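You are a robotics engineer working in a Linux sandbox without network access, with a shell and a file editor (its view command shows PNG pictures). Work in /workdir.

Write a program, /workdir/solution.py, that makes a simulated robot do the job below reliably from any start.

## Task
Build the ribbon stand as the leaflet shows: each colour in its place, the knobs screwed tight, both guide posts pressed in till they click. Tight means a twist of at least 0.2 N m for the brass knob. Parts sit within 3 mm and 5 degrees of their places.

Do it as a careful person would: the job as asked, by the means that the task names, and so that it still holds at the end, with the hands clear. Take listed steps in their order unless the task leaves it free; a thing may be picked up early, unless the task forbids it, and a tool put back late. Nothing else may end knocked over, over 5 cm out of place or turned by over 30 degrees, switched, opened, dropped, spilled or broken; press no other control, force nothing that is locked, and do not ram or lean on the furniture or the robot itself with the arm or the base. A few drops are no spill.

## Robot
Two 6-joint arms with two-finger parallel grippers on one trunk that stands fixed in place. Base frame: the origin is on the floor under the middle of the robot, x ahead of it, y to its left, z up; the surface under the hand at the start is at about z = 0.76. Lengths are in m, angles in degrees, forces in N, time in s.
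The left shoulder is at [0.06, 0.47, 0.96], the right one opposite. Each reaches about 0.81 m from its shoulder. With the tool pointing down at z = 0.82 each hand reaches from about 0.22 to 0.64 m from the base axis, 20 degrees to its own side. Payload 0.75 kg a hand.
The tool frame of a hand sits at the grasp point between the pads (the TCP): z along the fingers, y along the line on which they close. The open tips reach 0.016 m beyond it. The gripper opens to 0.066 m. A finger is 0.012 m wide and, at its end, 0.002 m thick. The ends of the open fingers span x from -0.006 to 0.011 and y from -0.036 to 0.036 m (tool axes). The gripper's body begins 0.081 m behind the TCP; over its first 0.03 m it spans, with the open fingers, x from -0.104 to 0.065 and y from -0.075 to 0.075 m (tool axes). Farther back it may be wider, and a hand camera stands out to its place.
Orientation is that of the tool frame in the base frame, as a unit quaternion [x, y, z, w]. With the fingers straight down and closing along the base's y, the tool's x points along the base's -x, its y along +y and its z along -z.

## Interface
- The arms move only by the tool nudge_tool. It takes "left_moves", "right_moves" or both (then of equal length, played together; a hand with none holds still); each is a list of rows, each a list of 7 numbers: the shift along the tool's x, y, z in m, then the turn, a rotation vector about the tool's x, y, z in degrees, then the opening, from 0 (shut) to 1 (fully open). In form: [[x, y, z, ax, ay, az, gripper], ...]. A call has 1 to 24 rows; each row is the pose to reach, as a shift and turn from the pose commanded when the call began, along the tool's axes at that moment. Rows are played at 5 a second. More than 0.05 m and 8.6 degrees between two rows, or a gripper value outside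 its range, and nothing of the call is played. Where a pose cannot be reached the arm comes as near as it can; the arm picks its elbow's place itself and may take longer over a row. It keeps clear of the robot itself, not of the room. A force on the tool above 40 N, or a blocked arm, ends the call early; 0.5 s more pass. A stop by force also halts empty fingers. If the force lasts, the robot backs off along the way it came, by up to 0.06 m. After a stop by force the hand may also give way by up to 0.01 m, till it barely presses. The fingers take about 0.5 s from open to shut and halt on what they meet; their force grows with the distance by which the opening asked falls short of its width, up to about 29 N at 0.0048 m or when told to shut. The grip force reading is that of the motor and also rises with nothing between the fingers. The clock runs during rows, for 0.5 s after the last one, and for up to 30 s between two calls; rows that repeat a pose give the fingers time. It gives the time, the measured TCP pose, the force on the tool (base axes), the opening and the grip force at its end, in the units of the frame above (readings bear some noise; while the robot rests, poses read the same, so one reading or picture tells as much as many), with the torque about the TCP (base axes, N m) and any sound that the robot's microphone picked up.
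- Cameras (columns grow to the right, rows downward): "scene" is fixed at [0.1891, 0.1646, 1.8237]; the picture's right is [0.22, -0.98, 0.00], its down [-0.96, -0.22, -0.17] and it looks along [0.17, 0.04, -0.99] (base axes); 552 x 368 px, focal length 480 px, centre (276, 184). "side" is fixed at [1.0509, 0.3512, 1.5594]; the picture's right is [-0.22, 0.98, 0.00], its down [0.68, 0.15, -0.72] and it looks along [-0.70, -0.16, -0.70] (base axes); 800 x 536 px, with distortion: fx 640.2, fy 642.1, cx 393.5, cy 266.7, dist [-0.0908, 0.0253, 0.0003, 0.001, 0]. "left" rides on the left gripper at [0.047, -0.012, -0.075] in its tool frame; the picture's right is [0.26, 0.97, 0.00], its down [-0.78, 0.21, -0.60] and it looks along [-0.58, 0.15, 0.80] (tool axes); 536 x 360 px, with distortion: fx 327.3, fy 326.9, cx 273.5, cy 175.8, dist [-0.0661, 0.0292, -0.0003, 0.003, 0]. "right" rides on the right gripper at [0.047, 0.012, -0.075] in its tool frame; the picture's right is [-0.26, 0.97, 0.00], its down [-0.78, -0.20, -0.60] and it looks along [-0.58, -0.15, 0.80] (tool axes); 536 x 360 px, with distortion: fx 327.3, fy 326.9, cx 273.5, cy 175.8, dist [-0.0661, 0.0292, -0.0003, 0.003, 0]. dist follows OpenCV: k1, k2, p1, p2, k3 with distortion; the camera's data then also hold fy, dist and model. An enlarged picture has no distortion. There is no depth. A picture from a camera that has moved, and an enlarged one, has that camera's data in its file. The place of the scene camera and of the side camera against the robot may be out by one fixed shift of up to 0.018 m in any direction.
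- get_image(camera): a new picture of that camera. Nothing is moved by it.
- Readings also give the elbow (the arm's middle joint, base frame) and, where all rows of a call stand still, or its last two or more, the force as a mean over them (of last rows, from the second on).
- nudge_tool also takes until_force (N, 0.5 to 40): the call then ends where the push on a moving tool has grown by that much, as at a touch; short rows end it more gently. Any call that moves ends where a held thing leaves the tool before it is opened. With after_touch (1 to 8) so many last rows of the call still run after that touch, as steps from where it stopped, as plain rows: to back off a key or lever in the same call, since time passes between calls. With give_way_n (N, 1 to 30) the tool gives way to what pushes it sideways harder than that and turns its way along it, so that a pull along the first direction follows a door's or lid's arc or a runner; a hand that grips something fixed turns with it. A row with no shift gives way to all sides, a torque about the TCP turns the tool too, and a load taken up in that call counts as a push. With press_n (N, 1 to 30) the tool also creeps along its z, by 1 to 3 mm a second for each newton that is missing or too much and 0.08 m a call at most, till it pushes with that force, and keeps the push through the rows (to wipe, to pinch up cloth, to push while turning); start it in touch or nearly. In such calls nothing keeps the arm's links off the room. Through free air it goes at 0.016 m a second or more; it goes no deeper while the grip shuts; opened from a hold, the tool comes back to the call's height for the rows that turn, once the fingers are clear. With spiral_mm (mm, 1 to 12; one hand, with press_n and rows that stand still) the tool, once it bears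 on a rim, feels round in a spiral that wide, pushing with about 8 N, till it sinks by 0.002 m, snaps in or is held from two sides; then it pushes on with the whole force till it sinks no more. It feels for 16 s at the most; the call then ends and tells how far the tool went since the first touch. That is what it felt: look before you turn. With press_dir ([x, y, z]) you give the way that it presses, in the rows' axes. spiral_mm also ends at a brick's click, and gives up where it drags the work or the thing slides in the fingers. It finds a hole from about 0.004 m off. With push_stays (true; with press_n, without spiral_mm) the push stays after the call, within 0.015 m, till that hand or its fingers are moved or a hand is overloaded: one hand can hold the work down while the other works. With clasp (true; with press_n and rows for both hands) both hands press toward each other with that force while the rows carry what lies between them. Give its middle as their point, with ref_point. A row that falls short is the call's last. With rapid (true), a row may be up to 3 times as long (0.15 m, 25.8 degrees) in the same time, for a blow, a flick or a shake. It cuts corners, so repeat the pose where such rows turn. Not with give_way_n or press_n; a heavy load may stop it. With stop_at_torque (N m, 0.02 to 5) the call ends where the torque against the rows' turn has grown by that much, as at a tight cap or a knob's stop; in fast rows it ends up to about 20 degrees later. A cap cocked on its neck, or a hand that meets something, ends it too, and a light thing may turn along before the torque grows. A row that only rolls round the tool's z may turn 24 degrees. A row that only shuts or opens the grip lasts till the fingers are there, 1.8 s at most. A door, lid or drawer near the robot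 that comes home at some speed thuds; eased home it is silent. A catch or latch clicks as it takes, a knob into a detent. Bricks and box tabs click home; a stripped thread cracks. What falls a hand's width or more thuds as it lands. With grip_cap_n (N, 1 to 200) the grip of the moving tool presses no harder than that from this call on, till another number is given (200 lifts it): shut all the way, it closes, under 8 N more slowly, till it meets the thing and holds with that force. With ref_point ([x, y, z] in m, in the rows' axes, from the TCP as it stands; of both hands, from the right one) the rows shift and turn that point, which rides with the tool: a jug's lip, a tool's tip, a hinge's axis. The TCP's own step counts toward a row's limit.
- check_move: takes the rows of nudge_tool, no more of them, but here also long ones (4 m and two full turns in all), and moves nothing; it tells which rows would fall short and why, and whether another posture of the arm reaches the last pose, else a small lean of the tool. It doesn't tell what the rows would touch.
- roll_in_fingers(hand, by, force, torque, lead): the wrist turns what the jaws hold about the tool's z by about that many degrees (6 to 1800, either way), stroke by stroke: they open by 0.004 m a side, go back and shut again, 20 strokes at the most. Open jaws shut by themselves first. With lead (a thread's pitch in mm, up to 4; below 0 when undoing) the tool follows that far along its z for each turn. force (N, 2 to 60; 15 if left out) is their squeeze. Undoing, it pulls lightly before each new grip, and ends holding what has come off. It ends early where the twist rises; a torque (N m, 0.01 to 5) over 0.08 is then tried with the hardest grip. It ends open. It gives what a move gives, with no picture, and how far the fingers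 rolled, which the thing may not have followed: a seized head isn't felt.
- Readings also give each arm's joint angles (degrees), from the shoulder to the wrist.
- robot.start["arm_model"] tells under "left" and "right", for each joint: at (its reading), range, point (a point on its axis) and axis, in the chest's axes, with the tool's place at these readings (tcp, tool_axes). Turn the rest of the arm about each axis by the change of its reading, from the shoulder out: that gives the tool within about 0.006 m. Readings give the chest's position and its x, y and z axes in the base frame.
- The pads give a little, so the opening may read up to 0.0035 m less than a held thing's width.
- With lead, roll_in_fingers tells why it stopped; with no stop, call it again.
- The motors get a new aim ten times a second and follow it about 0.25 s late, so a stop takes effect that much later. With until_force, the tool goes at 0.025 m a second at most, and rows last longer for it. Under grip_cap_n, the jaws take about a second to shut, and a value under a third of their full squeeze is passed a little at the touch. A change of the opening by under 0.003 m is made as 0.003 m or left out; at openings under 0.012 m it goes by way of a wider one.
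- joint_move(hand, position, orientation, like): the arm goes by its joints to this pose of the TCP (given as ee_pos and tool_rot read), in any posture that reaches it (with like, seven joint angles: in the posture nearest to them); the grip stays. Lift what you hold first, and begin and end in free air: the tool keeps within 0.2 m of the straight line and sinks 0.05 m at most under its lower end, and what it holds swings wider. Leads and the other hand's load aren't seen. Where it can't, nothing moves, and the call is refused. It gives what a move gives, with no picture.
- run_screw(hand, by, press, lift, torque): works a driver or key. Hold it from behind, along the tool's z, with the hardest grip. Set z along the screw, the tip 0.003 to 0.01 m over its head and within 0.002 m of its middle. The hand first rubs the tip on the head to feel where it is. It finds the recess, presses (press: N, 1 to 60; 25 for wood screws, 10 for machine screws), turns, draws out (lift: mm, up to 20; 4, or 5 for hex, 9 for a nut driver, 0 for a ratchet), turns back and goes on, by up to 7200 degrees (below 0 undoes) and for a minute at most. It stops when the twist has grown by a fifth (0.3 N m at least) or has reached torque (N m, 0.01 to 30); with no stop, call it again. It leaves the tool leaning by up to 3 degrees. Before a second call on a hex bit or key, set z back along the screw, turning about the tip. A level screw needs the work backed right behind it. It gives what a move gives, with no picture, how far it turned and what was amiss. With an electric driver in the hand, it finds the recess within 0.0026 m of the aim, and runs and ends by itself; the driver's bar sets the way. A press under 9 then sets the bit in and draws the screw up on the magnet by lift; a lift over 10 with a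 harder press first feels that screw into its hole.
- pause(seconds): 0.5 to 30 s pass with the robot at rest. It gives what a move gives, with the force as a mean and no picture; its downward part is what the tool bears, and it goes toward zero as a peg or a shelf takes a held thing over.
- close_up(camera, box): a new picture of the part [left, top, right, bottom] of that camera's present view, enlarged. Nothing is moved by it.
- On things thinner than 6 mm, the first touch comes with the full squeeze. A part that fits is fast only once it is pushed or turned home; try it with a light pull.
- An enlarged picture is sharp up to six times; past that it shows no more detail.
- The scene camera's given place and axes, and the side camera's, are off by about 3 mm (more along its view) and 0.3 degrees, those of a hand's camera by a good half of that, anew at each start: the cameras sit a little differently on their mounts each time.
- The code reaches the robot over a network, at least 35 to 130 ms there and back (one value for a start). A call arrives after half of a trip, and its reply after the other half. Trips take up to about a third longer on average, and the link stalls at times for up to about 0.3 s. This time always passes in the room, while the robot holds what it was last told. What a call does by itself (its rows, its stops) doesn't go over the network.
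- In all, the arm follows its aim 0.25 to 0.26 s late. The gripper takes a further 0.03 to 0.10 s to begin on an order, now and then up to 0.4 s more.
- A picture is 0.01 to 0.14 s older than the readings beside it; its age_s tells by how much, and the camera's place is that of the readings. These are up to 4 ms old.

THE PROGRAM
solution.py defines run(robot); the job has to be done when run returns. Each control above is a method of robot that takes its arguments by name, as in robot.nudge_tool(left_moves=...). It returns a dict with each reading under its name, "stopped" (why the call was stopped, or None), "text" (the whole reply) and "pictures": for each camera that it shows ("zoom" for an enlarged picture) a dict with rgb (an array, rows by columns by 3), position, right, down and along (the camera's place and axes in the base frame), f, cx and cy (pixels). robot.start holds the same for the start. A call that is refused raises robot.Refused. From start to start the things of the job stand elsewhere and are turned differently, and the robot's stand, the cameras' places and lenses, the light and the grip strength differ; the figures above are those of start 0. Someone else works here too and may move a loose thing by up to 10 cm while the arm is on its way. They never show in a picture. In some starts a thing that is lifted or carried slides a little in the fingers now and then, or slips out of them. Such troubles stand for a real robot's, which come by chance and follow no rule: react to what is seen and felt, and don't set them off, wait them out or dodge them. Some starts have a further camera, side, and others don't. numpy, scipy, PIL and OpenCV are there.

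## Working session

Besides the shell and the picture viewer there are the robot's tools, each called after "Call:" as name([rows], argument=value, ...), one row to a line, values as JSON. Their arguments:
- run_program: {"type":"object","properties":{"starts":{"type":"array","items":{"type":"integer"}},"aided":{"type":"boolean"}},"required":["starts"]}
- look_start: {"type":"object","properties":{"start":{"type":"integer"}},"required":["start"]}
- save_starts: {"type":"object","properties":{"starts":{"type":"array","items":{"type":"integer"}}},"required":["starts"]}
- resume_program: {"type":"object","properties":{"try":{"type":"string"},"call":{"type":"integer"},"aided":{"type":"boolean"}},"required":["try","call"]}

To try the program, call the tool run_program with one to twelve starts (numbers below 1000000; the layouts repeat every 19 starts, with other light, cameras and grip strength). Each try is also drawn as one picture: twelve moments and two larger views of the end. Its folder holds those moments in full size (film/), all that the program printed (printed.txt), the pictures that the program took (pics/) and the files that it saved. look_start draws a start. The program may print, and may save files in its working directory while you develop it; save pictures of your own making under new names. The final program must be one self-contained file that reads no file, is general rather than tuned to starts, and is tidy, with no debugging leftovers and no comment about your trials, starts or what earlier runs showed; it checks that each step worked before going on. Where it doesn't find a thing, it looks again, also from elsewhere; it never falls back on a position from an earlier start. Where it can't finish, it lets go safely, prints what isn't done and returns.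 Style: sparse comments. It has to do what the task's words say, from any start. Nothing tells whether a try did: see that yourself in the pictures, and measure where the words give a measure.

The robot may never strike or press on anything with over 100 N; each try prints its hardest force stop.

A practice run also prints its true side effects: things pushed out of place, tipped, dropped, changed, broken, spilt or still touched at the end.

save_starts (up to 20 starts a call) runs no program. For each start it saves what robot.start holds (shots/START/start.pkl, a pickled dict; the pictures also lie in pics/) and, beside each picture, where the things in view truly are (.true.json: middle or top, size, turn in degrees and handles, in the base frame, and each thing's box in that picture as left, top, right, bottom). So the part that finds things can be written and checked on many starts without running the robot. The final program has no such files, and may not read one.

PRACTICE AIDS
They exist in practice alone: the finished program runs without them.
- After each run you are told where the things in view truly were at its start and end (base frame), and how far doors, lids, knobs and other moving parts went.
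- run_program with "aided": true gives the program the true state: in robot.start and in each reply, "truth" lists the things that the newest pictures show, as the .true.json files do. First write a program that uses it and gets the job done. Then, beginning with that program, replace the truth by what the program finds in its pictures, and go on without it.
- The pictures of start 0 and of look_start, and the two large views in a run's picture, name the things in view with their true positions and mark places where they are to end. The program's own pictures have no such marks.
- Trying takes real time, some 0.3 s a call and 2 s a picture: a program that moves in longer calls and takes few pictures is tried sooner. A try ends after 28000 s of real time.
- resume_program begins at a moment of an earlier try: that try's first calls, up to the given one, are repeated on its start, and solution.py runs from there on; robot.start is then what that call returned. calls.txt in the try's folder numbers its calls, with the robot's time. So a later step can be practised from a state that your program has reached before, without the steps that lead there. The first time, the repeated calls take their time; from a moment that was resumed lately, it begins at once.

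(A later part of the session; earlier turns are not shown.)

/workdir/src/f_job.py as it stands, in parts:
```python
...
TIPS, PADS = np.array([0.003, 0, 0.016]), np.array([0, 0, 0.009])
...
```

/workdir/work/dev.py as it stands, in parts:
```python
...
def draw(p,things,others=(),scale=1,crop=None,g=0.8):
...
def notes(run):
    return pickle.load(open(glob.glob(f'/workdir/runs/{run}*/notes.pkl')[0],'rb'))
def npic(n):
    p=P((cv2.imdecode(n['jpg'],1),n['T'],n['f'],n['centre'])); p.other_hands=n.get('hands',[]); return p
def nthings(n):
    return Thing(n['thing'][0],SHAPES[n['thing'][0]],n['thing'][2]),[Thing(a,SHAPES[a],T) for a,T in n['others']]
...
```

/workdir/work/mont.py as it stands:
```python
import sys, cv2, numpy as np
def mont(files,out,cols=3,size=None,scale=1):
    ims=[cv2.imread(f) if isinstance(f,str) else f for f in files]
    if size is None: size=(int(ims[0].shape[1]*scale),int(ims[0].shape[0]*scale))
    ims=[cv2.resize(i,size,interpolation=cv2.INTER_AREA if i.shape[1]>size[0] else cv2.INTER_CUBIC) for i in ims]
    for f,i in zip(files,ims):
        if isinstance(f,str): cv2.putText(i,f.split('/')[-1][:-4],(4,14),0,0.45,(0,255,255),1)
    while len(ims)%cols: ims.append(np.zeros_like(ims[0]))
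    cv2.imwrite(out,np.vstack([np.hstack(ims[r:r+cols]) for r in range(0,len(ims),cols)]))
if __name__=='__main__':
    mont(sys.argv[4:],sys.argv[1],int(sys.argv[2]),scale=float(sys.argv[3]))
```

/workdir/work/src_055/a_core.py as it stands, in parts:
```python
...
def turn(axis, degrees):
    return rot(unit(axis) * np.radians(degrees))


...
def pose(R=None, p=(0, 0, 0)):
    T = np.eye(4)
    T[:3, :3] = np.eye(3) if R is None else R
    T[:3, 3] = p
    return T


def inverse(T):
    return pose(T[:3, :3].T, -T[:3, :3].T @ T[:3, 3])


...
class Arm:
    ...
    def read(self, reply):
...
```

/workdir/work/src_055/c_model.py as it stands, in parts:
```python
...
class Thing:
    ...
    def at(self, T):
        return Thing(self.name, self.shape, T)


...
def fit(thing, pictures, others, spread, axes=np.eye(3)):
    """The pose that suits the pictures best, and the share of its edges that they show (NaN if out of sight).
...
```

```bash
cd /workdir; sed -n 621,660p runs/056_start271828/log.txt | cut -c1-200; grep -h -B8 -A8 "offered post" runs/05[46]_*/log.txt runs/04[89]_*/log.txt | grep -E "held guide|offered|gripped" | cut -c1-150 | head -150
```

```text
STEP guide post False
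  SNAP 1017 step 1769.5 cpu 113
  plan None inf
  handover -90 0.2
  #184 fit guide post 0.65 [ 0.2  0.  -1. ] [-0.4 -0.1  0.3] 
    peg 4.4 -2.3
  #185 fit guide post 0.72 [-0.1 -0.1  0. ] [-0.2  0.1 -0.2] 
    settled 0 [-0.67  0.53] above -0.0 askew 0.17
    settled 1 [-0.87 -0.1 ] above 5.9 askew -0.44
    sunk 2 above -0.7 beyond 0.14 [0.6 0.7 4. ]
  gripped 0.0108 33.1 [ 0.16 -0.91  1.16]
    slid 0.47838277509086036 0.5644865882182852
  #186 held guide post 0.56 [-1.9  0.   0.4] [ 0.  -4.2  0.1] G [24.8 -0.2 10.9] [-1.    0.01 -0.08] w 10.8
    slid 0.44264046887300135 0.553691610223545
  #187 held guide post 0.55 [-0.8 -0.4  0.1] [ 0.1 -8.4 -0.3] G [23.3 -0.8 15.1] [-0.97  0.01 -0.22] w 9.8
  #188 offered post 0.52 [ 0.7  1.9 -2.5] [-4.6 -4.   0.6] 
  #189 offered post 0.52 [-0.8 -0.2  0.1] [-0.6 -0.4 -0. ] 
    settled 0 [0.74 0.3 ] above 5.8 askew 0.02
    sunk 1 above -0.1 beyond -0.03 [-3.   8.1  0.8]
  gripped 0.0 [-1.19  0.76  0.08]
TROUBLE the left hand missed the guide post's cap
  HEARD 1061 1846.5 ['heard: thud, thud, thud', 'stopped in row 5 (right hand): the held thing left the tool; the commanded pose is now the measured one'] {'heard': 'thud, thud, thud'}
TROUBLE the right arm fell short: stopped in row 5 (right hand): the held thing left the tool; the commanded pose is now the measured one
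  #190 survey
  #191 fit base 0.83 [-0.5 -0.4 -0. ] [ 0.  -0.  -0.1] 
STEP guide post True
  SNAP 1082 step 1863.0 cpu 121
  #192 fit base 0.89 [0.1 0.4 0.6] [-0.1  0.1  0.1] 
    peg -0.0 -8.8
  #193 examined guide post 0.12 [0.16 0.16 0.17] [384. 285. 801.] 0.00 [0. 0. 0.] [0. 0. 0.] 
  found guide post [('0.33', [451.0, 142.0, 810.0], '1.00'), ('0.31', [475.0, 171.0, 809.0], '-0.98'), ('0.27', [456.0, 184.0, 810.0], '-1.00'), ('0.26', [431.0, 158.0, 823.0], '-1.00'), ('0.22', [445
  found guide post [('0.27', [456.0, 184.0, 810.0], '-1.00'), ('0.26', [431.0, 158.0, 823.0], '-1.00'), ('0.22', [451.0, 185.0, 879.0], '1.00'), ('0.21', [428.0, 159.0, 866.0], '0.99'), ('0.19', [466.
  found guide post [('0.21', [429.0, 161.0, 834.0], '0.97'), ('0.19', [418.0, 168.0, 867.0], '0.99'), ('0.18', [437.0, 158.0, 807.0], '-0.00'), ('0.18', [443.0, 189.0, 851.0], '0.99'), ('0.16', [505.0
    peg -0.2 -7.6
  #194 examined guide post 0.28 [0.3  0.3  0.25] [445. 187. 876.] 0.23 [0. 0. 0.] [0. 0. 0.] 
    peg -0.0 -9.0
  #195 examined guide post 0.35 [0.34 0.31 0.4 ] [429. 164. 833.] 0.25 [0. 0. 0.] [0. 0. 0.] 
    peg -0.1 -7.2
  #196 examined guide post 0.28 [0.29 0.24 0.34] [420. 166. 867.] 0.32 [0. 0. 0.] [0. 0. 0.] 
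    peg -1.8 -1.1
  gripped 0.0108 22.7 [-0.08  0.25  0.21]
  #172 held guide post 0.57 [-1.5 -0.5  0.7] [ 0.1 -4.4 -0.7] G [25.3 -0.8 12.7] [-0.99  0.01 -0.1 ] w 10.8
  #173 held guide post 0.78 [ 1.6  0.1 -0.1] [-0.   5.9  0.5] G [27.  -0.5  9.6] [-1.    0.    0.01] w 10.8
  #174 offered post 0.57 [-1.  -3.1 -0.8] [1.  0.2 0.4] 
  #175 offered post 0.59 [-0.1 -0.4 -0.4] [ 0.4  0.5 -0.1] 
  gripped 0.0144 [-0.97 -1.03  1.56]
  #176 held guide post 0.57 [-0.4  0.1  0.3] [-2.2  0.5  0. ] G [ 4.5  3.5 60.6] [-0.02 -0.06 -1.  ] w 14.4
  #177 held guide post 0.68 [-0.3 -0.3  1.1] [ 0.2  1.1 -0. ] G [ 4.7  3.1 61.7] [-0.04 -0.06 -1.  ] w 14.4
  gripped 0.0125 23.3 [ 0.13 -0.79 -0.72]
  #188 held guide post 0.62 [ 0.1 -0.4  1.5] [-0.   0.   0.2] G [-20.3  -0.9   6.5] [0.96 0.01 0.27] w 12.5
  #189 held guide post 0.79 [0.1 0.1 0.2] [-0.1  0.2  0.5] G [-20.2  -1.    6.8] [0.96 0.02 0.27] w 12.5
  #190 offered post 0.59 [ 3.  -2.3  1.4] [-1.3  0.3 -0.8] 
  #191 offered post 0.73 [ 0.3 -0.2 -0.1] [-0.  -0.5  0.4] 
  gripped 0.0146 [-0.09 -0.02  1.07]
  #192 held guide post 0.68 [-0.1  0.9  1.6] [-1.4  0.  -0. ] G [ 2.4  2.1 62.6] [ 0.01 -0.03 -1.  ] w 14.6
  #193 held guide post 0.63 [-0.1 -0.1  0.7] [ 0.4  0.5 -0. ] G [ 2.6  1.9 63.3] [ 0.   -0.03 -1.  ] w 14.6
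  gripped 0.0113 33.1 [-0.44  1.12 -1.37]
  #168 held guide post 0.76 [ 0.1 -0.   0.3] [-0.  0.  0.] G [-20.5  -0.1  11. ] [1.   0.   0.01] w 11.3
  #169 held guide post 0.69 [-0.1  0.   0.3] [ 0.  -0.1 -0.1] G [-20.6  -0.   11.3] [1.   0.   0.01] w 11.3
  #170 offered post 0.68 [ 0.7 -1.4 -1.1] [-0.8 -0.6  0.1] 
  #171 offered post 0.72 [ 0.1 -0.3 -0.3] [-0.   0.2 -0.1] 
  gripped 0.0144 [-0.21  0.57 -0.27]
  #172 held guide post 0.80 [0.4 0.4 1.1] [-0.2  0.5  0. ] G [ 3.2  0.1 63.4] [ 0.   -0.01 -1.  ] w 14.4
  #173 held guide post 0.76 [0.8 0.2 0.2] [-0.6  1.5  0. ] G [ 4.8  0.5 63.6] [-0.02 -0.01 -1.  ] w 14.4
  gripped 0.0115 32.9 [ 0.48  2.27 -1.73]
  #184 held guide post 0.77 [-1.1 -0.4  0.8] [ 0.1 -8.1 -0.8] G [-22.3  -0.1   7.9] [ 0.99 -0.01  0.14] w 11.5
  #185 held guide post 0.69 [-0.3 -0.1 -0.3] [ 0.  -0.3 -0.3] G [-22.6   0.    7.5] [ 0.99 -0.02  0.15] w 11.3
  #186 offered post 0.67 [0.7 0.3 4.3] [1.6 0.8 0.2] 
  #187 offered post 0.72 [ 0.4 -0.1  0. ] [ 0.1  0.2 -0. ] 
  gripped 0.0144 [-0.23  0.63 -0.29]
  #188 held guide post 0.80 [0.9 0.6 5.1] [-0.3  7.9  0.1] G [ 7.5 -0.4 67.1] [-0.13  0.   -0.99] w 14.4
  #189 held guide post 0.74 [0.4 0.1 1.1] [-0.2  0.   0.1] G [ 8.  -0.2 68.2] [-0.13  0.   -0.99] w 14.6
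  gripped 0.0105 33.5 [ 0.49 -0.93 -0.48]
  #155 held guide post 0.64 [ 0.2 -0.2 -0.5] [0.  0.3 0.4] G [32.6 -0.1  2.8] [-0.97 -0.    0.26] w 10.5
  #156 held guide post 0.85 [ 0.4  0.1 -0.5] [0.  0.3 0.3] G [32.9  0.1  2.1] [-0.96 -0.01  0.26] w 10.5
  #157 offered post 0.65 [-1.7 -0.7  0.9] [-0.3 -0.3  0.1] 
  #158 offered post 0.65 [-0.9 -0.1 -0.1] [ 0.4  0.6 -0.3] 
  gripped 0.0144 [-0.54  0.33  0.59]
  #159 held guide post 0.65 [-0.1  0.4  1.1] [-1.7  0.7  0. ] G [ 3.6  0.3 62.5] [-0.01 -0.02 -1.  ] w 14.4
  #160 held guide post 0.71 [-0.2 -0.1  0.4] [ 0.4  0.3 -0. ] G [ 3.4 -0.  62.9] [-0.01 -0.01 -1.  ] w 14.4
  gripped 0.0105 33.4 [ 0.29  0.47 -0.06]
  #171 held guide post 0.70 [ 0.3 -0.2 -1. ] [-0.   0.5 -0.1] G [26.9 -0.1  8.6] [-1. -0. -0.] w 10.5
  #172 held guide post 0.81 [ 0.3 -0.1 -0.2] [-0.   0.4 -0.1] G [27.1 -0.3  8.3] [-1.  0.  0.] w 10.5
  #173 offered post 0.63 [ 0.3 -0.2  0.1] [ 0.2  0.2 -0. ] 
  #174 offered post 0.72 [-0.4  0.2 -0.6] [ 0.1  0.2 -0.1] 
  gripped 0.0144 [-0.85  0.07  1.12]
  #175 held guide post 0.60 [-0.1 -0.1 -0.2] [-1.3  1.1  0. ] G [ 4.8  1.  60.7] [-0.03 -0.03 -1.  ] w 14.4
  #176 held guide post 0.70 [-0.   0.   0.2] [ 0.  -0.1  0. ] G [ 4.7  1.  60.9] [-0.03 -0.03 -1.  ] w 14.4
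  gripped 0.011 33.0 [-1.1   1.68 -1.16]
  #174 held guide post 0.82 [-2.2 -0.7  1.6] [ 0.1 -5.5 -0.6] G [-22.1  -0.3   9.3] [ 0.99 -0.01  0.11] w 10.6
  #175 held guide post 0.79 [-0.3  0.  -0. ] [-0.  -0.3  0.3] G [-22.4  -0.4   9.2] [ 0.99 -0.01  0.11] w 10.6
  #176 offered post 0.48 [ 2.5 -0.6 -1. ] [ 0.4 -0.7  0.6] 
  #177 offered post 0.55 [-0.3 -0.2 -0.7] [ 0.4 -0.2  0.3] 
  gripped 0.0137 [1.24 0.85 1.24]
  #178 held guide post 0.71 [-1.9  0.6 -0.2] [-3.4  2.5  0. ] G [ 0.7  0.9 60.6] [-0.04 -0.05 -1.  ] w 13.7
  #179 held guide post 0.76 [-1.   0.2 -1.2] [ 0.8  7.2 -0.1] G [ 3.3  0.7 59. ] [-0.16 -0.04 -0.99] w 13.7
  gripped 0.011 33.1 [-1.55  0.66 -1.86]
  #190 held guide post 0.80 [-1.1 -0.6 -0.6] [ 0.   0.5 -0. ] G [-20.5  -0.2  11. ] [ 1.   -0.01 -0.01] w 10.6
  #191 held guide post 0.77 [-0.5  0.  -0. ] [ 0.  -0.1  0.3] G [-21.1  -0.4  10.9] [ 1.   -0.01 -0.01] w 10.6
  #192 offered post 0.67 [-1.   2.3  0.3] [ 0.4  0.8 -0.3] 
  #193 offered post 0.71 [-0.3 -0.6 -0.1] [-0.   0.5 -0.3] 
  gripped 0.0144 [-1.23  0.4   0.07]
  #194 held guide post 0.70 [0.3 0.2 0.8] [-0.2  1.9  0. ] G [ 5.  -0.6 62.8] [-0.03  0.   -1.  ] w 14.4
  #195 held guide post 0.78 [ 0.   0.2 -0.2] [-0.   0.4  0. ] G [ 5.2 -0.4 62.5] [-0.03  0.   -1.  ] w 14.4
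  gripped 0.011 25.8 [-0.18 -2.1  -0.99]
  #166 held guide post 0.70 [-0.7 -0.3  0.1] [ 0.1 -7.6 -0.5] G [-21.2  -0.3   7.2] [ 0.99 -0.    0.12] w 11.0
  #167 held guide post 0.73 [-0.2  0.   0.2] [-0.  -0.1  0.1] G [-21.4  -0.3   7.4] [0.99 0.   0.12] w 11.0
  #168 offered post 0.63 [0.9 1.7 3.2] [ 1.2  1.  -0.1] 
  #169 offered post 0.67 [ 0.2 -0.2  0.4] [0.5 0.2 0.1] 
  gripped 0.0145 [0.72 0.31 0.06]
  #170 held guide post 0.62 [0.4 0.5 4.8] [-0.7  8.   0.1] G [ 6.   0.  66.5] [-0.13 -0.   -0.99] w 14.5
  #171 held guide post 0.61 [-0.2 -0.   0.7] [-0.1  0.4  0. ] G [ 6.   0.1 67.1] [-0.14 -0.01 -0.99] w 14.5
  gripped 0.011 25.3 [-0.84 -0.55 -2.25]
  #182 held guide post 0.73 [ 0.1 -0.1 -0.4] [ 0.   0.3 -0. ] G [-20.1   0.1  11.4] [ 1.   -0.01 -0.  ] w 11.0
  #183 held guide post 0.74 [-0.2 -0.   0.1] [-0.  -0.3 -0. ] G [-20.4   0.1  11.3] [ 1.   -0.01  0.  ] w 11.0
  #184 offered post 0.71 [0.9 0.1 0.9] [-1.3 -0.2 -0.5] 
  #185 offered post 0.71 [ 0.1 -0.4 -0. ] [0.3 0.2 0. ] 
  gripped 0.0145 [-0.81  0.97 -0.15]
  #186 held guide post 0.69 [-0.1  0.8  2.4] [-0.3 -0.4 -0. ] G [ 3.2 -0.1 64.5] [ 0.01 -0.   -1.  ] w 14.5
  #187 held guide post 0.64 [-0.6 -0.1  0.6] [ 0.1  1.5 -0. ] G [ 3.3 -0.2 65.1] [-0.01 -0.   -1.  ] w 14.5
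  gripped 0.0105 27.2 [-0.15 -0.07 -0.59]
  #195 held guide post 0.67 [ 0.3 -0.1 -0.6] [0.  0.3 0.1] G [27.4 -0.2  9.4] [-1.    0.    0.01] w 10.5
  #196 held guide post 0.82 [ 0.1 -0.  -0.1] [0.  0.4 0. ] G [27.6 -0.2  9.1] [-1.    0.    0.01] w 10.5
  #197 offered post 0.62 [ 0.6 -1.3 -1.4] [ 0.5 -0.2  0.3] 
  #198 offered post 0.69 [ 0.8  0.1 -1. ] [ 0.2 -0.2  0.2] 
  gripped 0.0144 [ 0.23  0.25 -0.38]
  #199 held guide post 0.66 [-0.2  0.3  0.2] [-0.2 -0.4 -0. ] G [ 2.2  1.  62.5] [ 0.01 -0.02 -1.  ] w 14.4
  #200 held guide post 0.64 [-1.3 -0.4  2.4] [ 1.4 -1.5  0.1] G [ 0.1 -0.1 64.9] [ 0.04  0.01 -1.  ] w 14.4
  gripped 0.0108 27.3 [ 1.75  0.89 -0.3 ]
  #216 held guide post 0.63 [ 0.4  0.  -0.3] [0.  0.3 0.1] G [25.5 -0.   9.5] [-1.  0. -0.] w 10.8
  #217 held guide post 0.82 [ 0.2 -0.   0. ] [-0.   0.1  0.1] G [25.8 -0.   9.4] [-1. -0.  0.] w 10.8
  #218 offered post 0.60 [ 0.6  0.7 -1.1] [-0.1 -0.2  0.1] 
  #219 offered post 0.63 [ 0.1 -0.4 -0. ] [0.7 0.3 0.1] 
  gripped 0.0144 [ 1.06  0.08 -0.05]
  #220 held guide post 0.62 [-1.   0.   0.6] [-0.6  0.   0. ] G [ 0.7  0.9 62.7] [ 0.   -0.02 -1.  ] w 14.4
  #221 held guide post 0.64 [-0.5 -0.   0.3] [ 0.3 -0.8  0. ] G [-0.2  0.7 63. ] [ 0.02 -0.01 -1.  ] w 14.4
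  gripped 0.0105 33.3 [-1.78  0.58 -1.12]
  #157 held guide post 0.58 [-0.8 -0.1  0.4] [ 0.  -0.4 -0.2] G [27.7 -0.3 11.9] [-1.    0.01 -0.03] w 10.5
  #158 held guide post 0.83 [ 0.9 -0.1 -0.7] [ 0.   0.8 -0.1] G [28.6 -0.4 10.8] [-1.    0.01 -0.02] w 10.5
  #159 offered post 0.66 [ 1.2 -1.9 -1.2] [0.6 0.3 0.1] 
  #160 offered post 0.73 [-0.  -0.  -0.1] [-0.1 -0.1  0. ] 
  gripped 0.0141 [-1.81 -2.33  3.4 ]
  #161 held guide post 0.63 [ 0.4  0.2 -0.7] [-0.  -1.1 -0. ] G [ 4.8  3.4 57.8] [ 0.02 -0.02 -1.  ] w 14.1
  #162 held guide post 0.65 [-1.6 -0.2  3.2] [-2.3  4.4  0.1] G [ 5.3  4.4 60.9] [-0.06 -0.06 -1.  ] w 14.1
  gripped 0.0105 32.7 [-1.28 -0.33 -0.12]
  #173 held guide post 0.62 [-0.2 -0.1 -0.5] [ 0.   0.4 -0.2] G [27.9 -0.2  9.4] [-1.    0.   -0.01] w 10.5
  #174 held guide post 0.78 [ 0.3 -0.1 -0.3] [-0.   0.3 -0. ] G [28.2 -0.2  8.9] [-1.  0. -0.] w 10.5
  #175 offered post 0.63 [ 0.4 -1.  -1.8] [0.8 0.3 0.2] 
  #176 offered post 0.74 [ 0.6 -0.1 -0.3] [0.1 0.1 0. ] 
  gripped 0.0144 [-0.32  0.4   1.61]
  #177 held guide post 0.71 [-0.2  0.1  0.1] [-0.1 -0.2  0. ] G [ 3.5  0.2 60.5] [-0.01 -0.01 -1.  ] w 14.4
  #178 held guide post 0.62 [0.2 0.  0.5] [-0.2 -0.2  0. ] G [ 3.6  0.3 61. ] [-0.   -0.01 -1.  ] w 14.4
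  gripped 0.0108 33.5 [-0.24 -0.08  0.28]
  #167 held guide post 0.63 [-0.5 -0.4 -0.1] [ 0.  -0.  -0.1] G [26.6 -0.6  9.7] [-1.    0.01 -0.02] w 10.8
  #168 held guide post 0.84 [ 0.1 -0.   0. ] [-0.  -0.1  0. ] G [26.7 -0.6  9.7] [-1.    0.01 -0.02] w 10.8
  #169 offered post 0.71 [ 2.9 -3.4 -0.5] [0.7 0.2 0.2] 
  #170 offered post 0.73 [ 0.3 -0.4 -0. ] [ 0.  -0.1  0.1] 
  gripped 0.0134 [-1.73 -1.67  1.76]
  #171 held guide post 0.74 [-0.6 -0.4  0.3] [-0.3  1.   0. ] G [ 5.3  2.1 60.4] [-0.03 -0.02 -1.  ] w 12.7
  #172 held guide post 0.80 [ 0.2  0.1 -1.1] [ 0.  0. -0.] G [ 5.4  2.2 59.3] [-0.03 -0.02 -1.  ] w 12.7
  gripped 0.0106 33.0 [ 0.37 -0.14  0.31]
  #183 held guide post 0.78 [-2.8 -0.2  2.8] [ 0.  -9.2 -0.6] G [-23.8   0.6   7.5] [ 0.99 -0.03  0.16] w 10.6
  #184 held guide post 0.78 [-0.2 -0.1 -0. ] [ 0.  -0.1 -0.2] G [-23.9   0.6   7.4] [ 0.99 -0.03  0.16] w 10.6
  #185 offered post 0.48 [ 0.9 -2.   1.1] [-0.3  0.3 -0.3] 
  #186 offered post 0.45 [-0.6 -0.8  0.4] [ 0.1  0.2 -0.1] 
  gripped 0.0 [ 0.82 -0.11  0.54]
  gripped 0.0108 33.1 [-0.81  0.45 -0.74]
  #197 held guide post 0.59 [-1.1 -0.7  0.9] [ 0.  -0.5 -1.3] G [26.7 -1.4 11.5] [-1.    0.02 -0.01] w 10.8
  #198 held guide post 0.77 [ 1.1  0.1 -0.3] [0.  0.8 0.3] G [27.8 -1.1 10.8] [-1.    0.02  0.  ] w 10.8
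  #199 offered post 0.55 [ 1.7 -3.5  2. ] [-0.1 -0.  -0. ] 
  #200 offered post 0.70 [ 2.  -0.1 -0.4] [-0.1  0.2 -0.2] 
  gripped 0.0144 [-0.71 -0.37  0.06]
  #201 held guide post 0.71 [ 0.4 -0.1  0.4] [-0.3  0.   0. ] G [ 4.1  0.5 62.3] [-0.   -0.01 -1.  ] w 14.4
  #202 held guide post 0.76 [-0.1 -0.1  0.1] [ 0.4 -0.1  0. ] G [ 4.   0.3 62.4] [ 0. -0. -1.] w 14.4
  gripped 0.0125 30.9 [0.54 1.17 0.55]
  #165 held guide post 0.73 [ 0.4 -1.1 -0.4] [ 0.1 -0.2 -1. ] G [-20.3  -0.8   3.3] [ 0.96 -0.01  0.27] w 12.5
  #166 held guide post 0.83 [0.  0.  0.2] [ 0.  -0.5 -0. ] G [-20.2  -0.8   3.3] [ 0.96 -0.01  0.28] w 12.5
  #167 offered post 0.63 [ 1.6 -1.3 -1.1] [-0.5 -0.7  0.2] 
  #168 offered post 0.67 [-0.  -0.1 -0.6] [-0.4  0.1 -0.2] 
  gripped 0.0145 [0.72 1.1  1.59]
  #169 held guide post 0.73 [-0.7  0.5  1. ] [-1.  -0.5 -0. ] G [ 0.3 -0.7 61.4] [ 0.03 -0.01 -1.  ] w 14.5
  #170 held guide post 0.75 [0.1 0.  0. ] [-0.1 -0.1 -0. ] G [ 0.3 -0.6 61.4] [ 0.03 -0.01 -1.  ] w 14.5
  gripped 0.0145 31.2 [ 1.02  0.76 -0.78]
  #181 held guide post 0.73 [-1.  -0.2 -0.1] [-0.   0.3 -0.4] G [13.4 -0.1  8.1] [-0.97 -0.    0.25] w 14.5
  #182 held guide post 0.83 [ 0.4 -0.  -0.3] [0.  0.2 0.1] G [13.7 -0.1  7.7] [-0.97 -0.    0.25] w 14.5
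  #183 offered post 0.72 [ 0.7 -0.1 -0.4] [-0.2  0.8 -0.6] 
  #184 offered post 0.75 [ 0.5 -0.3 -0.9] [ 0.1 -0.5  0.4] 
  gripped 0.0145 [ 1.06 -0.15 -0.02]
  #185 held guide post 0.73 [-0.1  0.   1.3] [-1.   0.6  0. ] G [ 1.3  0.1 63.3] [ 0.   -0.01 -1.  ] w 14.5
  #186 held guide post 0.78 [-0.  -0.  -0.3] [-0.  1. -0.] G [ 1.8  0.1 63. ] [-0.02 -0.01 -1.  ] w 14.5
```

```bash
cd /workdir; cat work/devlog.py | sed -n 1,140p; cat work/show.py
```

```text
import pickle, time, traceback, os, re, io
np.set_printoptions(precision=2, suppress=True, linewidth=170)
LOG = open("log.txt", "w")
NOTES = []
DATA = []
def log(*a):
    print(*a, file=LOG, flush=True)
class Counted:
    def __init__(self, robot, count=0, start=None):
        self._r, self.count, self.start, self.Refused, self.time = robot, count, start or robot.start, robot.Refused, 0
    def __getattr__(self, name):
        f = getattr(self._r, name)
        def call(**k):
            self.count += 1
            reply = f(**k)
            self.time = reply.get("time_s", self.time)
            if name not in ("close_up", "get_image"):
                odd = [l for l in reply.get("text", "").split("\n") if l.strip() and not re.match(r"(left_|right_|time_s|chest |left joints|right joints)", l)]
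                keys = {k: v for k, v in reply.items() if not re.match(r"(left_|right_|time_s|chest |text|pictures|stopped|truth|left joints|right joints)", k)}
                if odd or keys:
                    log("  HEARD", self.count, reply.get("time_s"), [l[:150] for l in odd], keys)
            return reply
        return call
VERBOSE = [False]
def heard(arm, reply):
    pass
LEARN = []
def learned(arm, j, side, travel):
    LEARN.append((arm.name, j, side, travel, arm.reading, arm.reading[j] - arm.command[j]))
def played(arm):
    if arm.command is not None:
        DATA.append((arm.name, arm.robot.count, arm.robot.time, arm.reading, arm.command, arm.force, arm.reply[arm.name + "_ft_torque"], arm.T, arm.lag.copy()))
        if VERBOSE[0]: log("      ", arm.robot.count, "q", arm.reading, "lag", arm.reading - arm.command, "F", arm.force, np.round(1000 * arm.T[:3, 3], 1), "w %.1f" % (1000 * arm.width))
def note(what, picture, thing, T, support, others, arm=None):
    new = thing.at(T)
    R = arm.T[:3, :3] if arm else np.eye(3)
    d = (new.middle - thing.middle) @ R * 1000
    a = np.degrees(rotvec(T[:3, :3] @ thing.T[:3, :3].T)) @ R
    extra = ""
    if arm:
        G = inverse(arm.T) @ T
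        extra = "G %s %s w %.1f" % (np.round(G[:3, 3] * 1000, 1), np.round(G[:3, 2], 3), arm.width * 1000)
    log("  #%d" % len(NOTES), what, "%.2f" % support, np.round(d, 1), np.round(a, 1), extra)
    NOTES.append(dict(what=what, jpg=cv2.imencode(".jpg", picture.rgb, [1, 93])[1], T=picture.T, f=picture.f, centre=picture.centre,
                      hands=([(picture.arm.forward(picture.joints + picture.arm.offset), picture.opening)] if picture.arm else []) + picture.other_hands, thing=(thing.name, thing.T, T), others=[(o.name, o.T) for o in others]))
def keep(what, picture):
    log("  #%d" % len(NOTES), what)
    NOTES.append(dict(what=what, jpg=cv2.imencode(".jpg", picture.rgb, [1, 90])[1], T=picture.T, f=picture.f, centre=picture.centre, hands=[], thing=None, others=[]))
def finish():
    pickle.dump(NOTES, open("notes.pkl", "wb"))
    pickle.dump((DATA, LEARN), open("data.pkl", "wb"))
def named():
    G = globals()
    table = {n: v for n, v in G.items() if isinstance(v, Shape) or (isinstance(v, type) and n in ("Job", "Arm", "World", "Thing", "Hold", "Overhead", "Picture"))}
    table.update({"step%d" % k: s for k, s in enumerate(STEPS)})
    return table
def snapshot(job, label, *extra):
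    table = {id(v): n for n, v in named().items()}
    table[id(job.robot)] = "robot"; table[id(job.reference)] = "reference"
    class P(pickle.Pickler):
        def persistent_id(self, o):
            return table.get(id(o))
        def reducer_override(self, o):
            if id(type(o)) in table:
                d = {k: v for k, v in o.__dict__.items() if k not in ("smooth", "finger_faces", "hidden")}
                if "finder" in d: d["finder"] = None
                if "reply" in d: d["reply"] = {k: v for k, v in d["reply"].items() if k != "pictures"}
                return object.__new__, (type(o),), d
            return NotImplemented
    if not os.path.exists("ref.pkl"):
        r = job.reference
        pickle.dump(dict(start=job.robot.start, jpg=cv2.imencode(".jpg", r.rgb, [1, 97])[1], d={k: getattr(r, k) for k in ("given", "T", "f", "centre", "arm", "joints", "opening", "other_hands")}), open("ref.pkl", "wb"))
    b = io.BytesIO(); P(b).dump((job, extra))
    open("snap%d.pkl" % job.robot.count, "wb").write(b.getvalue())
    log("  SNAP", job.robot.count, label, job.robot.time, "cpu", round(time.process_time()))
def restore(robot, run, count):
    ref = pickle.load(open("/workdir/runs/%s/ref.pkl" % run, "rb"))
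    r = Picture.__new__(Picture); r.__dict__.update(ref["d"]); r.rgb = cv2.imdecode(ref["jpg"], 1)
    table = named(); table.update(robot=Counted(robot, count, ref["start"]), reference=r)
    class U(pickle.Unpickler):
        def persistent_load(self, n):
            return table[n]
    return U(open("/workdir/runs/%s/snap%d.pkl" % (run, count), "rb")).load()
exec(open('/workdir/work/dev.py').read())
N=notes(sys.argv[1]); ims=[]
for i in sys.argv[2:]:
    n=N[int(i)]; p=npic(n)
    if n['thing']:
        t,o=nthings(n)
        im=draw(p,[t],o,scale=536/p.size[0]) if p.size[0]<1000 else draw(p,[t],o,scale=360,crop=0.15)
    else: im=cv2.resize(gam(p.rgb),(536,360),interpolation=cv2.INTER_AREA)
    pad=np.zeros((360,536,3),np.uint8); pad[:im.shape[0],:im.shape[1]]=im[:360,:536]; im=pad
    cv2.putText(im,f"{i} {n['what']}",(4,14),0,0.5,(0,255,255),1); ims.append(im)
c=3 if len(ims)>4 else 2 if len(ims)>1 else 1
while len(ims)%c: ims.append(ims[0]*0)
cv2.imwrite('/workdir/work/a.png',np.vstack([np.hstack(ims[i:i+c]) for i in range(0,len(ims),c)]))
```

```bash
cd /workdir; cat > work/piv.py <<'EOF'
exec(open('/workdir/work/dev.py').read())
def log(*a): pass
N=notes('056_start271828')
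ims=[]
for i in (186,187):
    n=N[i]; p=npic(n); t,_=nthings(n); t.T=n['thing'][1]
    Rt,w=n['hands'][1]
    pads=Rt@pose(None,PADS)
    F=[]
    for deg in range(-80,81,10):
        g=t.at(pads@pose(turn([0,1,0],deg))@inverse(pads)@t.T)
        T,s=fit(g,[p],[],[3,0.5,3,1,5,1.5],Rt[:3,:3])
        G=inverse(Rt)@T
        print(i,deg,'%.2f'%s,1000*G[:3,3],G[:3,2])
        F.append((np.nan_to_num(s),deg,T))
    s,deg,T=max(F,key=lambda f:f[0])
    ims.append(draw(p,[t.at(T)],scale=600,crop=0.05)); ims.append(draw(p,[t.at(n['thing'][2])],scale=600,crop=0.05))
cv2.imwrite('work/a.png',np.vstack([np.hstack(ims[:2]),np.hstack(ims[2:])]))
EOF
OMP_NUM_THREADS=1 python work/piv.py
```

```text
Traceback (most recent call last):
  File "/workdir/work/piv.py", line 7, in <module>
    Rt,w=n['hands'][1]
         ~~~~~~~~~~^^^
IndexError: list index out of range
```

```bash
cd /workdir; sed -i "s/n\['hands'\]\[1\]/n['hands'][0]/" work/piv.py; OMP_NUM_THREADS=1 python work/piv.py
```

```text
186 -80 0.48 [ 5.13 -0.02 35.73] [-0.19  0.01 -0.98]
186 -70 0.44 [ 9.63 -0.12 34.89] [-0.34  0.01 -0.94]
186 -60 0.43 [10.21 -0.11 31.57] [-0.48  0.01 -0.88]
186 -50 0.43 [14.73 -0.03 28.47] [-0.65  0.   -0.76]
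186 -40 0.48 [18.46 -0.3  25.22] [-0.77  0.01 -0.64]
186 -30 0.49 [22.07 -0.76 20.43] [-0.87  0.02 -0.49]
186 -20 0.60 [24.23 -0.97 17.88] [-0.93  0.03 -0.38]
186 -10 0.58 [24.74 -0.14 10.89] [-0.99  0.01 -0.12]
186 0 0.56 [24.92 -0.27 10.78] [-1.    0.01 -0.05]
186 10 0.48 [26.13  0.14  8.37] [-1.    0.    0.09]
186 20 0.47 [25.47  0.03  1.81] [-0.96  0.    0.29]
186 30 0.42 [22.56 -0.24 -4.86] [-0.88  0.01  0.48]
186 40 0.57 [20.9  -0.24 -7.63] [-0.78  0.01  0.62]
186 50 0.55 [ 17.27  -0.34 -11.47] [-0.65  0.01  0.76]
186 60 nan [ 14.44  -0.23 -13.63] [-0.53  0.01  0.85]
186 70 0.45 [ 11.02  -0.44 -16.5 ] [-0.33  0.01  0.94]
186 80 0.52 [  7.33  -0.22 -15.71] [-0.24  0.01  0.97]
187 -80 nan [ 2.12 -0.11 34.15] [-0.09  0.01 -1.  ]
187 -70 0.50 [ 8.66 -0.47 32.16] [-0.3   0.01 -0.96]
187 -60 0.54 [12.57 -0.37 29.95] [-0.46  0.01 -0.89]
187 -50 0.43 [14.79 -0.09 29.44] [-0.59  0.01 -0.81]
187 -40 0.44 [19.73 -0.91 24.33] [-0.73  0.02 -0.68]
187 -30 0.47 [19.91 -0.91 20.9 ] [-0.84  0.02 -0.55]
187 -20 0.62 [22.31 -0.49 16.39] [-0.92  0.01 -0.4 ]
187 -10 0.56 [23.12 -0.67 16.12] [-0.96  0.02 -0.28]
187 0 0.48 [24.25 -0.5  11.81] [-1.    0.01 -0.1 ]
187 10 0.51 [24.27 -0.3   7.8 ] [-1.    0.01  0.07]
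187 20 0.47 [24.73  0.14  2.84] [-0.96 -0.    0.26]
187 30 0.54 [21.02 -0.26 -2.72] [-0.9   0.01  0.44]
187 40 0.59 [23.34 -0.42 -4.31] [-0.84  0.01  0.54]
187 50 0.49 [19.11  0.04 -6.31] [-0.73  0.    0.68]
187 60 0.41 [19.12 -0.06 -8.21] [-0.63  0.    0.78]
187 70 nan [ 10.43  -0.16 -13.47] [-0.42  0.01  0.91]
187 80 0.40 [ 10.65  -0.19 -13.88] [-0.28  0.01  0.96]
```

View /workdir/work/a.png

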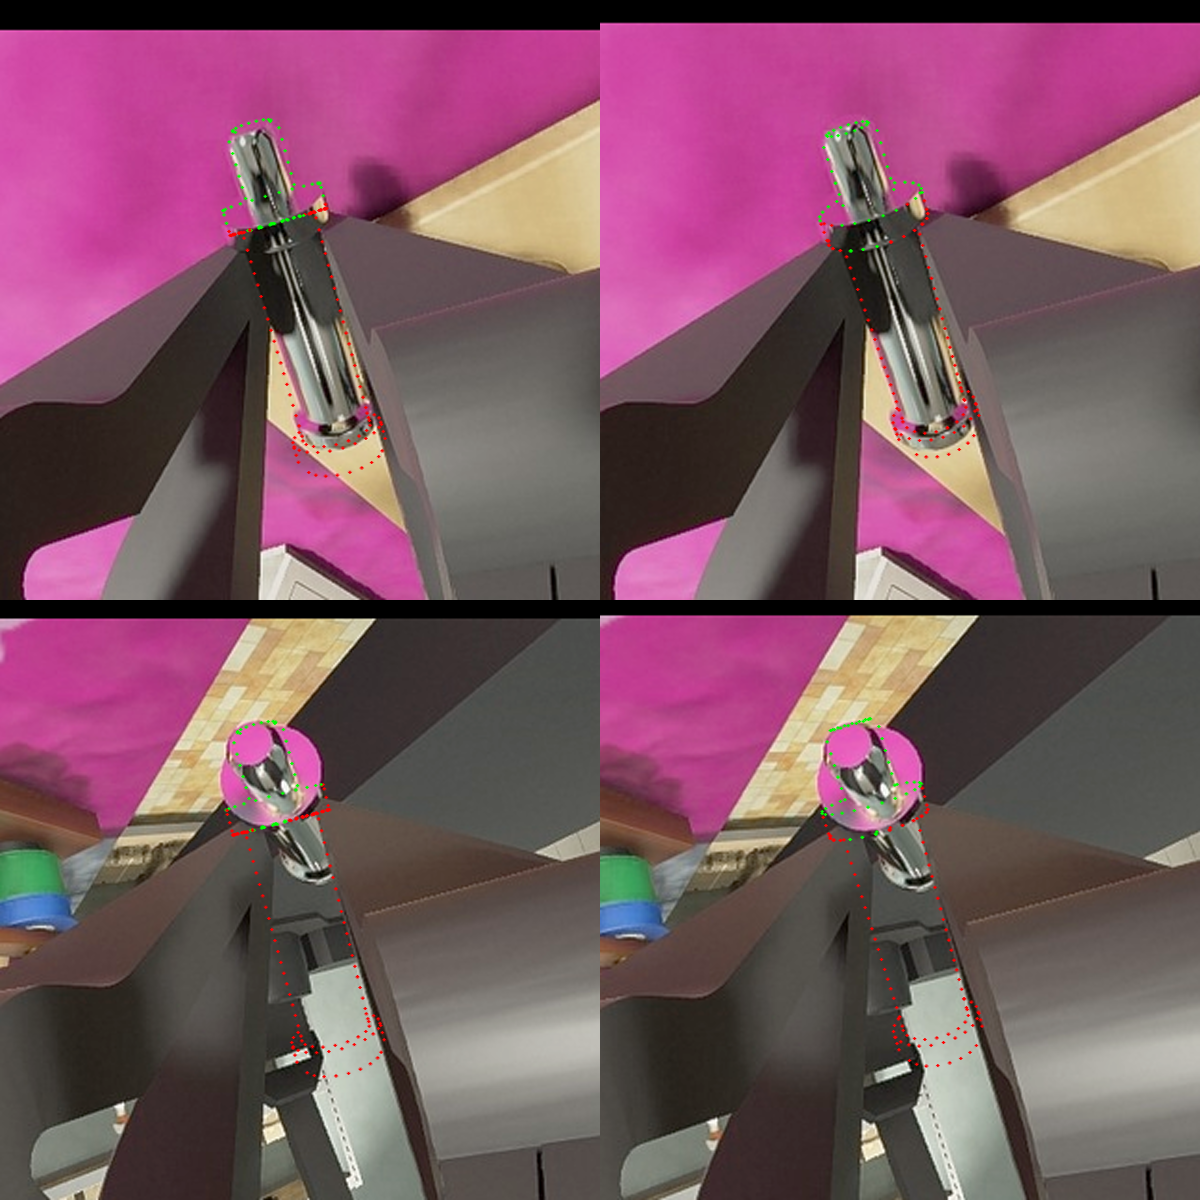

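```bash
cd /workdir; cat > work/piv.py <<'EOF'
exec(open('/workdir/work/dev.py').read())
def log(*a): pass
N=notes('056_start271828')
ims=[]
for i in (188,189):
    n=N[i]; p=npic(n); t,_=nthings(n); t.T=N[188]['thing'][1]
    Rt,w=n['hands'][1]
    pads=Rt@pose(None,PADS)
    F=[]
    for deg in range(-90,91,10):
        g=t.at(pads@pose(turn([0,1,0],deg))@inverse(pads)@t.T)
        T,s=fit(g,[p],[],[3,2.5,3,1.5,4,1.5],Rt[:3,:3])
        G=inverse(Rt)@T
        print(i,deg,'%.2f'%s,1000*G[:3,3],G[:3,2])
        F.append((np.nan_to_num(s),deg,T))
    s,deg,T=max(F,key=lambda f:f[0])
    ims.append(draw(p,[t.at(T)],scale=600,crop=0.06)); ims.append(draw(p,[t.at(n['thing'][2])],scale=600,crop=0.06))
cv2.imwrite('work/a.png',np.vstack([np.hstack(ims[:2]),np.hstack(ims[2:])]))
EOF
OMP_NUM_THREADS=1 python work/piv.py
```

```text
188 -90 0.30 [-8.    4.12 34.17] [ 0.22  0.01 -0.98]
188 -80 0.40 [-6.99  3.32 37.48] [ 0.1   0.01 -1.  ]
188 -70 0.44 [ 4.83 -3.35 31.01] [-0.1 -0.  -1. ]
188 -60 0.40 [11.11 -1.96 28.38] [-0.33  0.01 -0.94]
188 -50 0.40 [12.11  0.46 25.7 ] [-0.45  0.01 -0.89]
188 -40 0.35 [17.35 -2.92 25.26] [-0.58 -0.01 -0.81]
188 -30 0.39 [17.26  1.33 25.39] [-0.75  0.01 -0.67]
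188 -20 0.38 [21.1   0.12 20.8 ] [-0.87  0.01 -0.5 ]
188 -10 0.42 [22.69 -2.02 20.34] [-0.91  0.01 -0.42]
188 0 0.52 [24.99 -2.16 13.86] [-0.99 -0.   -0.13]
188 10 0.52 [25.25 -2.62 12.27] [-1.    0.01 -0.09]
188 20 0.45 [24.75 -2.1   6.06] [-0.99  0.01  0.11]
188 30 0.45 [22.75 -0.32  4.59] [-0.97  0.01  0.26]
188 40 0.40 [20.46  1.68  1.75] [-0.89  0.01  0.45]
188 50 0.43 [19.62 -1.88 -2.6 ] [-0.79  0.01  0.62]
188 60 0.53 [15.89 -0.88 -4.29] [-0.65  0.    0.76]
188 70 0.49 [11.56 -1.31 -8.94] [-0.52  0.02  0.85]
188 80 0.49 [  7.85   0.03 -10.47] [-0.35  0.01  0.94]
188 90 0.45 [  4.86  -0.21 -12.22] [-0.22  0.01  0.98]
189 -90 0.37 [-4.62  0.47 30.48] [ 0.22  0.01 -0.98]
189 -80 0.35 [ 0.53  1.21 30.16] [ 0.03  0.01 -1.  ]
189 -70 0.37 [ 1.8   3.04 33.19] [-0.12  0.   -0.99]
189 -60 0.40 [ 8.53  1.74 29.32] [-0.31  0.01 -0.95]
189 -50 0.36 [11.03  0.32 27.03] [-0.43  0.01 -0.9 ]
189 -40 0.47 [16.5  -2.86 25.33] [-0.56 -0.   -0.83]
189 -30 0.41 [17.84  3.29 23.06] [-0.75  0.02 -0.66]
189 -20 0.43 [22.17  0.16 19.49] [-0.89  0.02 -0.46]
189 -10 0.39 [22.48  0.7  17.93] [-0.92  0.   -0.38]
189 0 0.53 [24.04  0.13 13.25] [-1.   0.  -0.1]
189 10 0.59 [23.6   0.46 13.14] [-1.    0.01 -0.08]
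189 20 0.52 [24.76  1.11  6.52] [-1.    0.01  0.07]
189 30 0.41 [22.91  0.86  3.18] [-0.96  0.01  0.26]
189 40 0.45 [23.82 -2.8  -0.17] [-0.9   0.02  0.43]
189 50 0.47 [18.9  -3.42 -2.49] [-0.79  0.01  0.61]
189 60 0.71 [17.31 -2.69 -3.35] [-0.69  0.01  0.72]
189 70 0.56 [13.39 -2.63 -7.48] [-0.56  0.02  0.83]
189 80 0.50 [10.67 -1.35 -9.79] [-0.38  0.02  0.92]
189 90 0.57 [  2.78  -0.21 -10.34] [-0.16  0.01  0.99]
```

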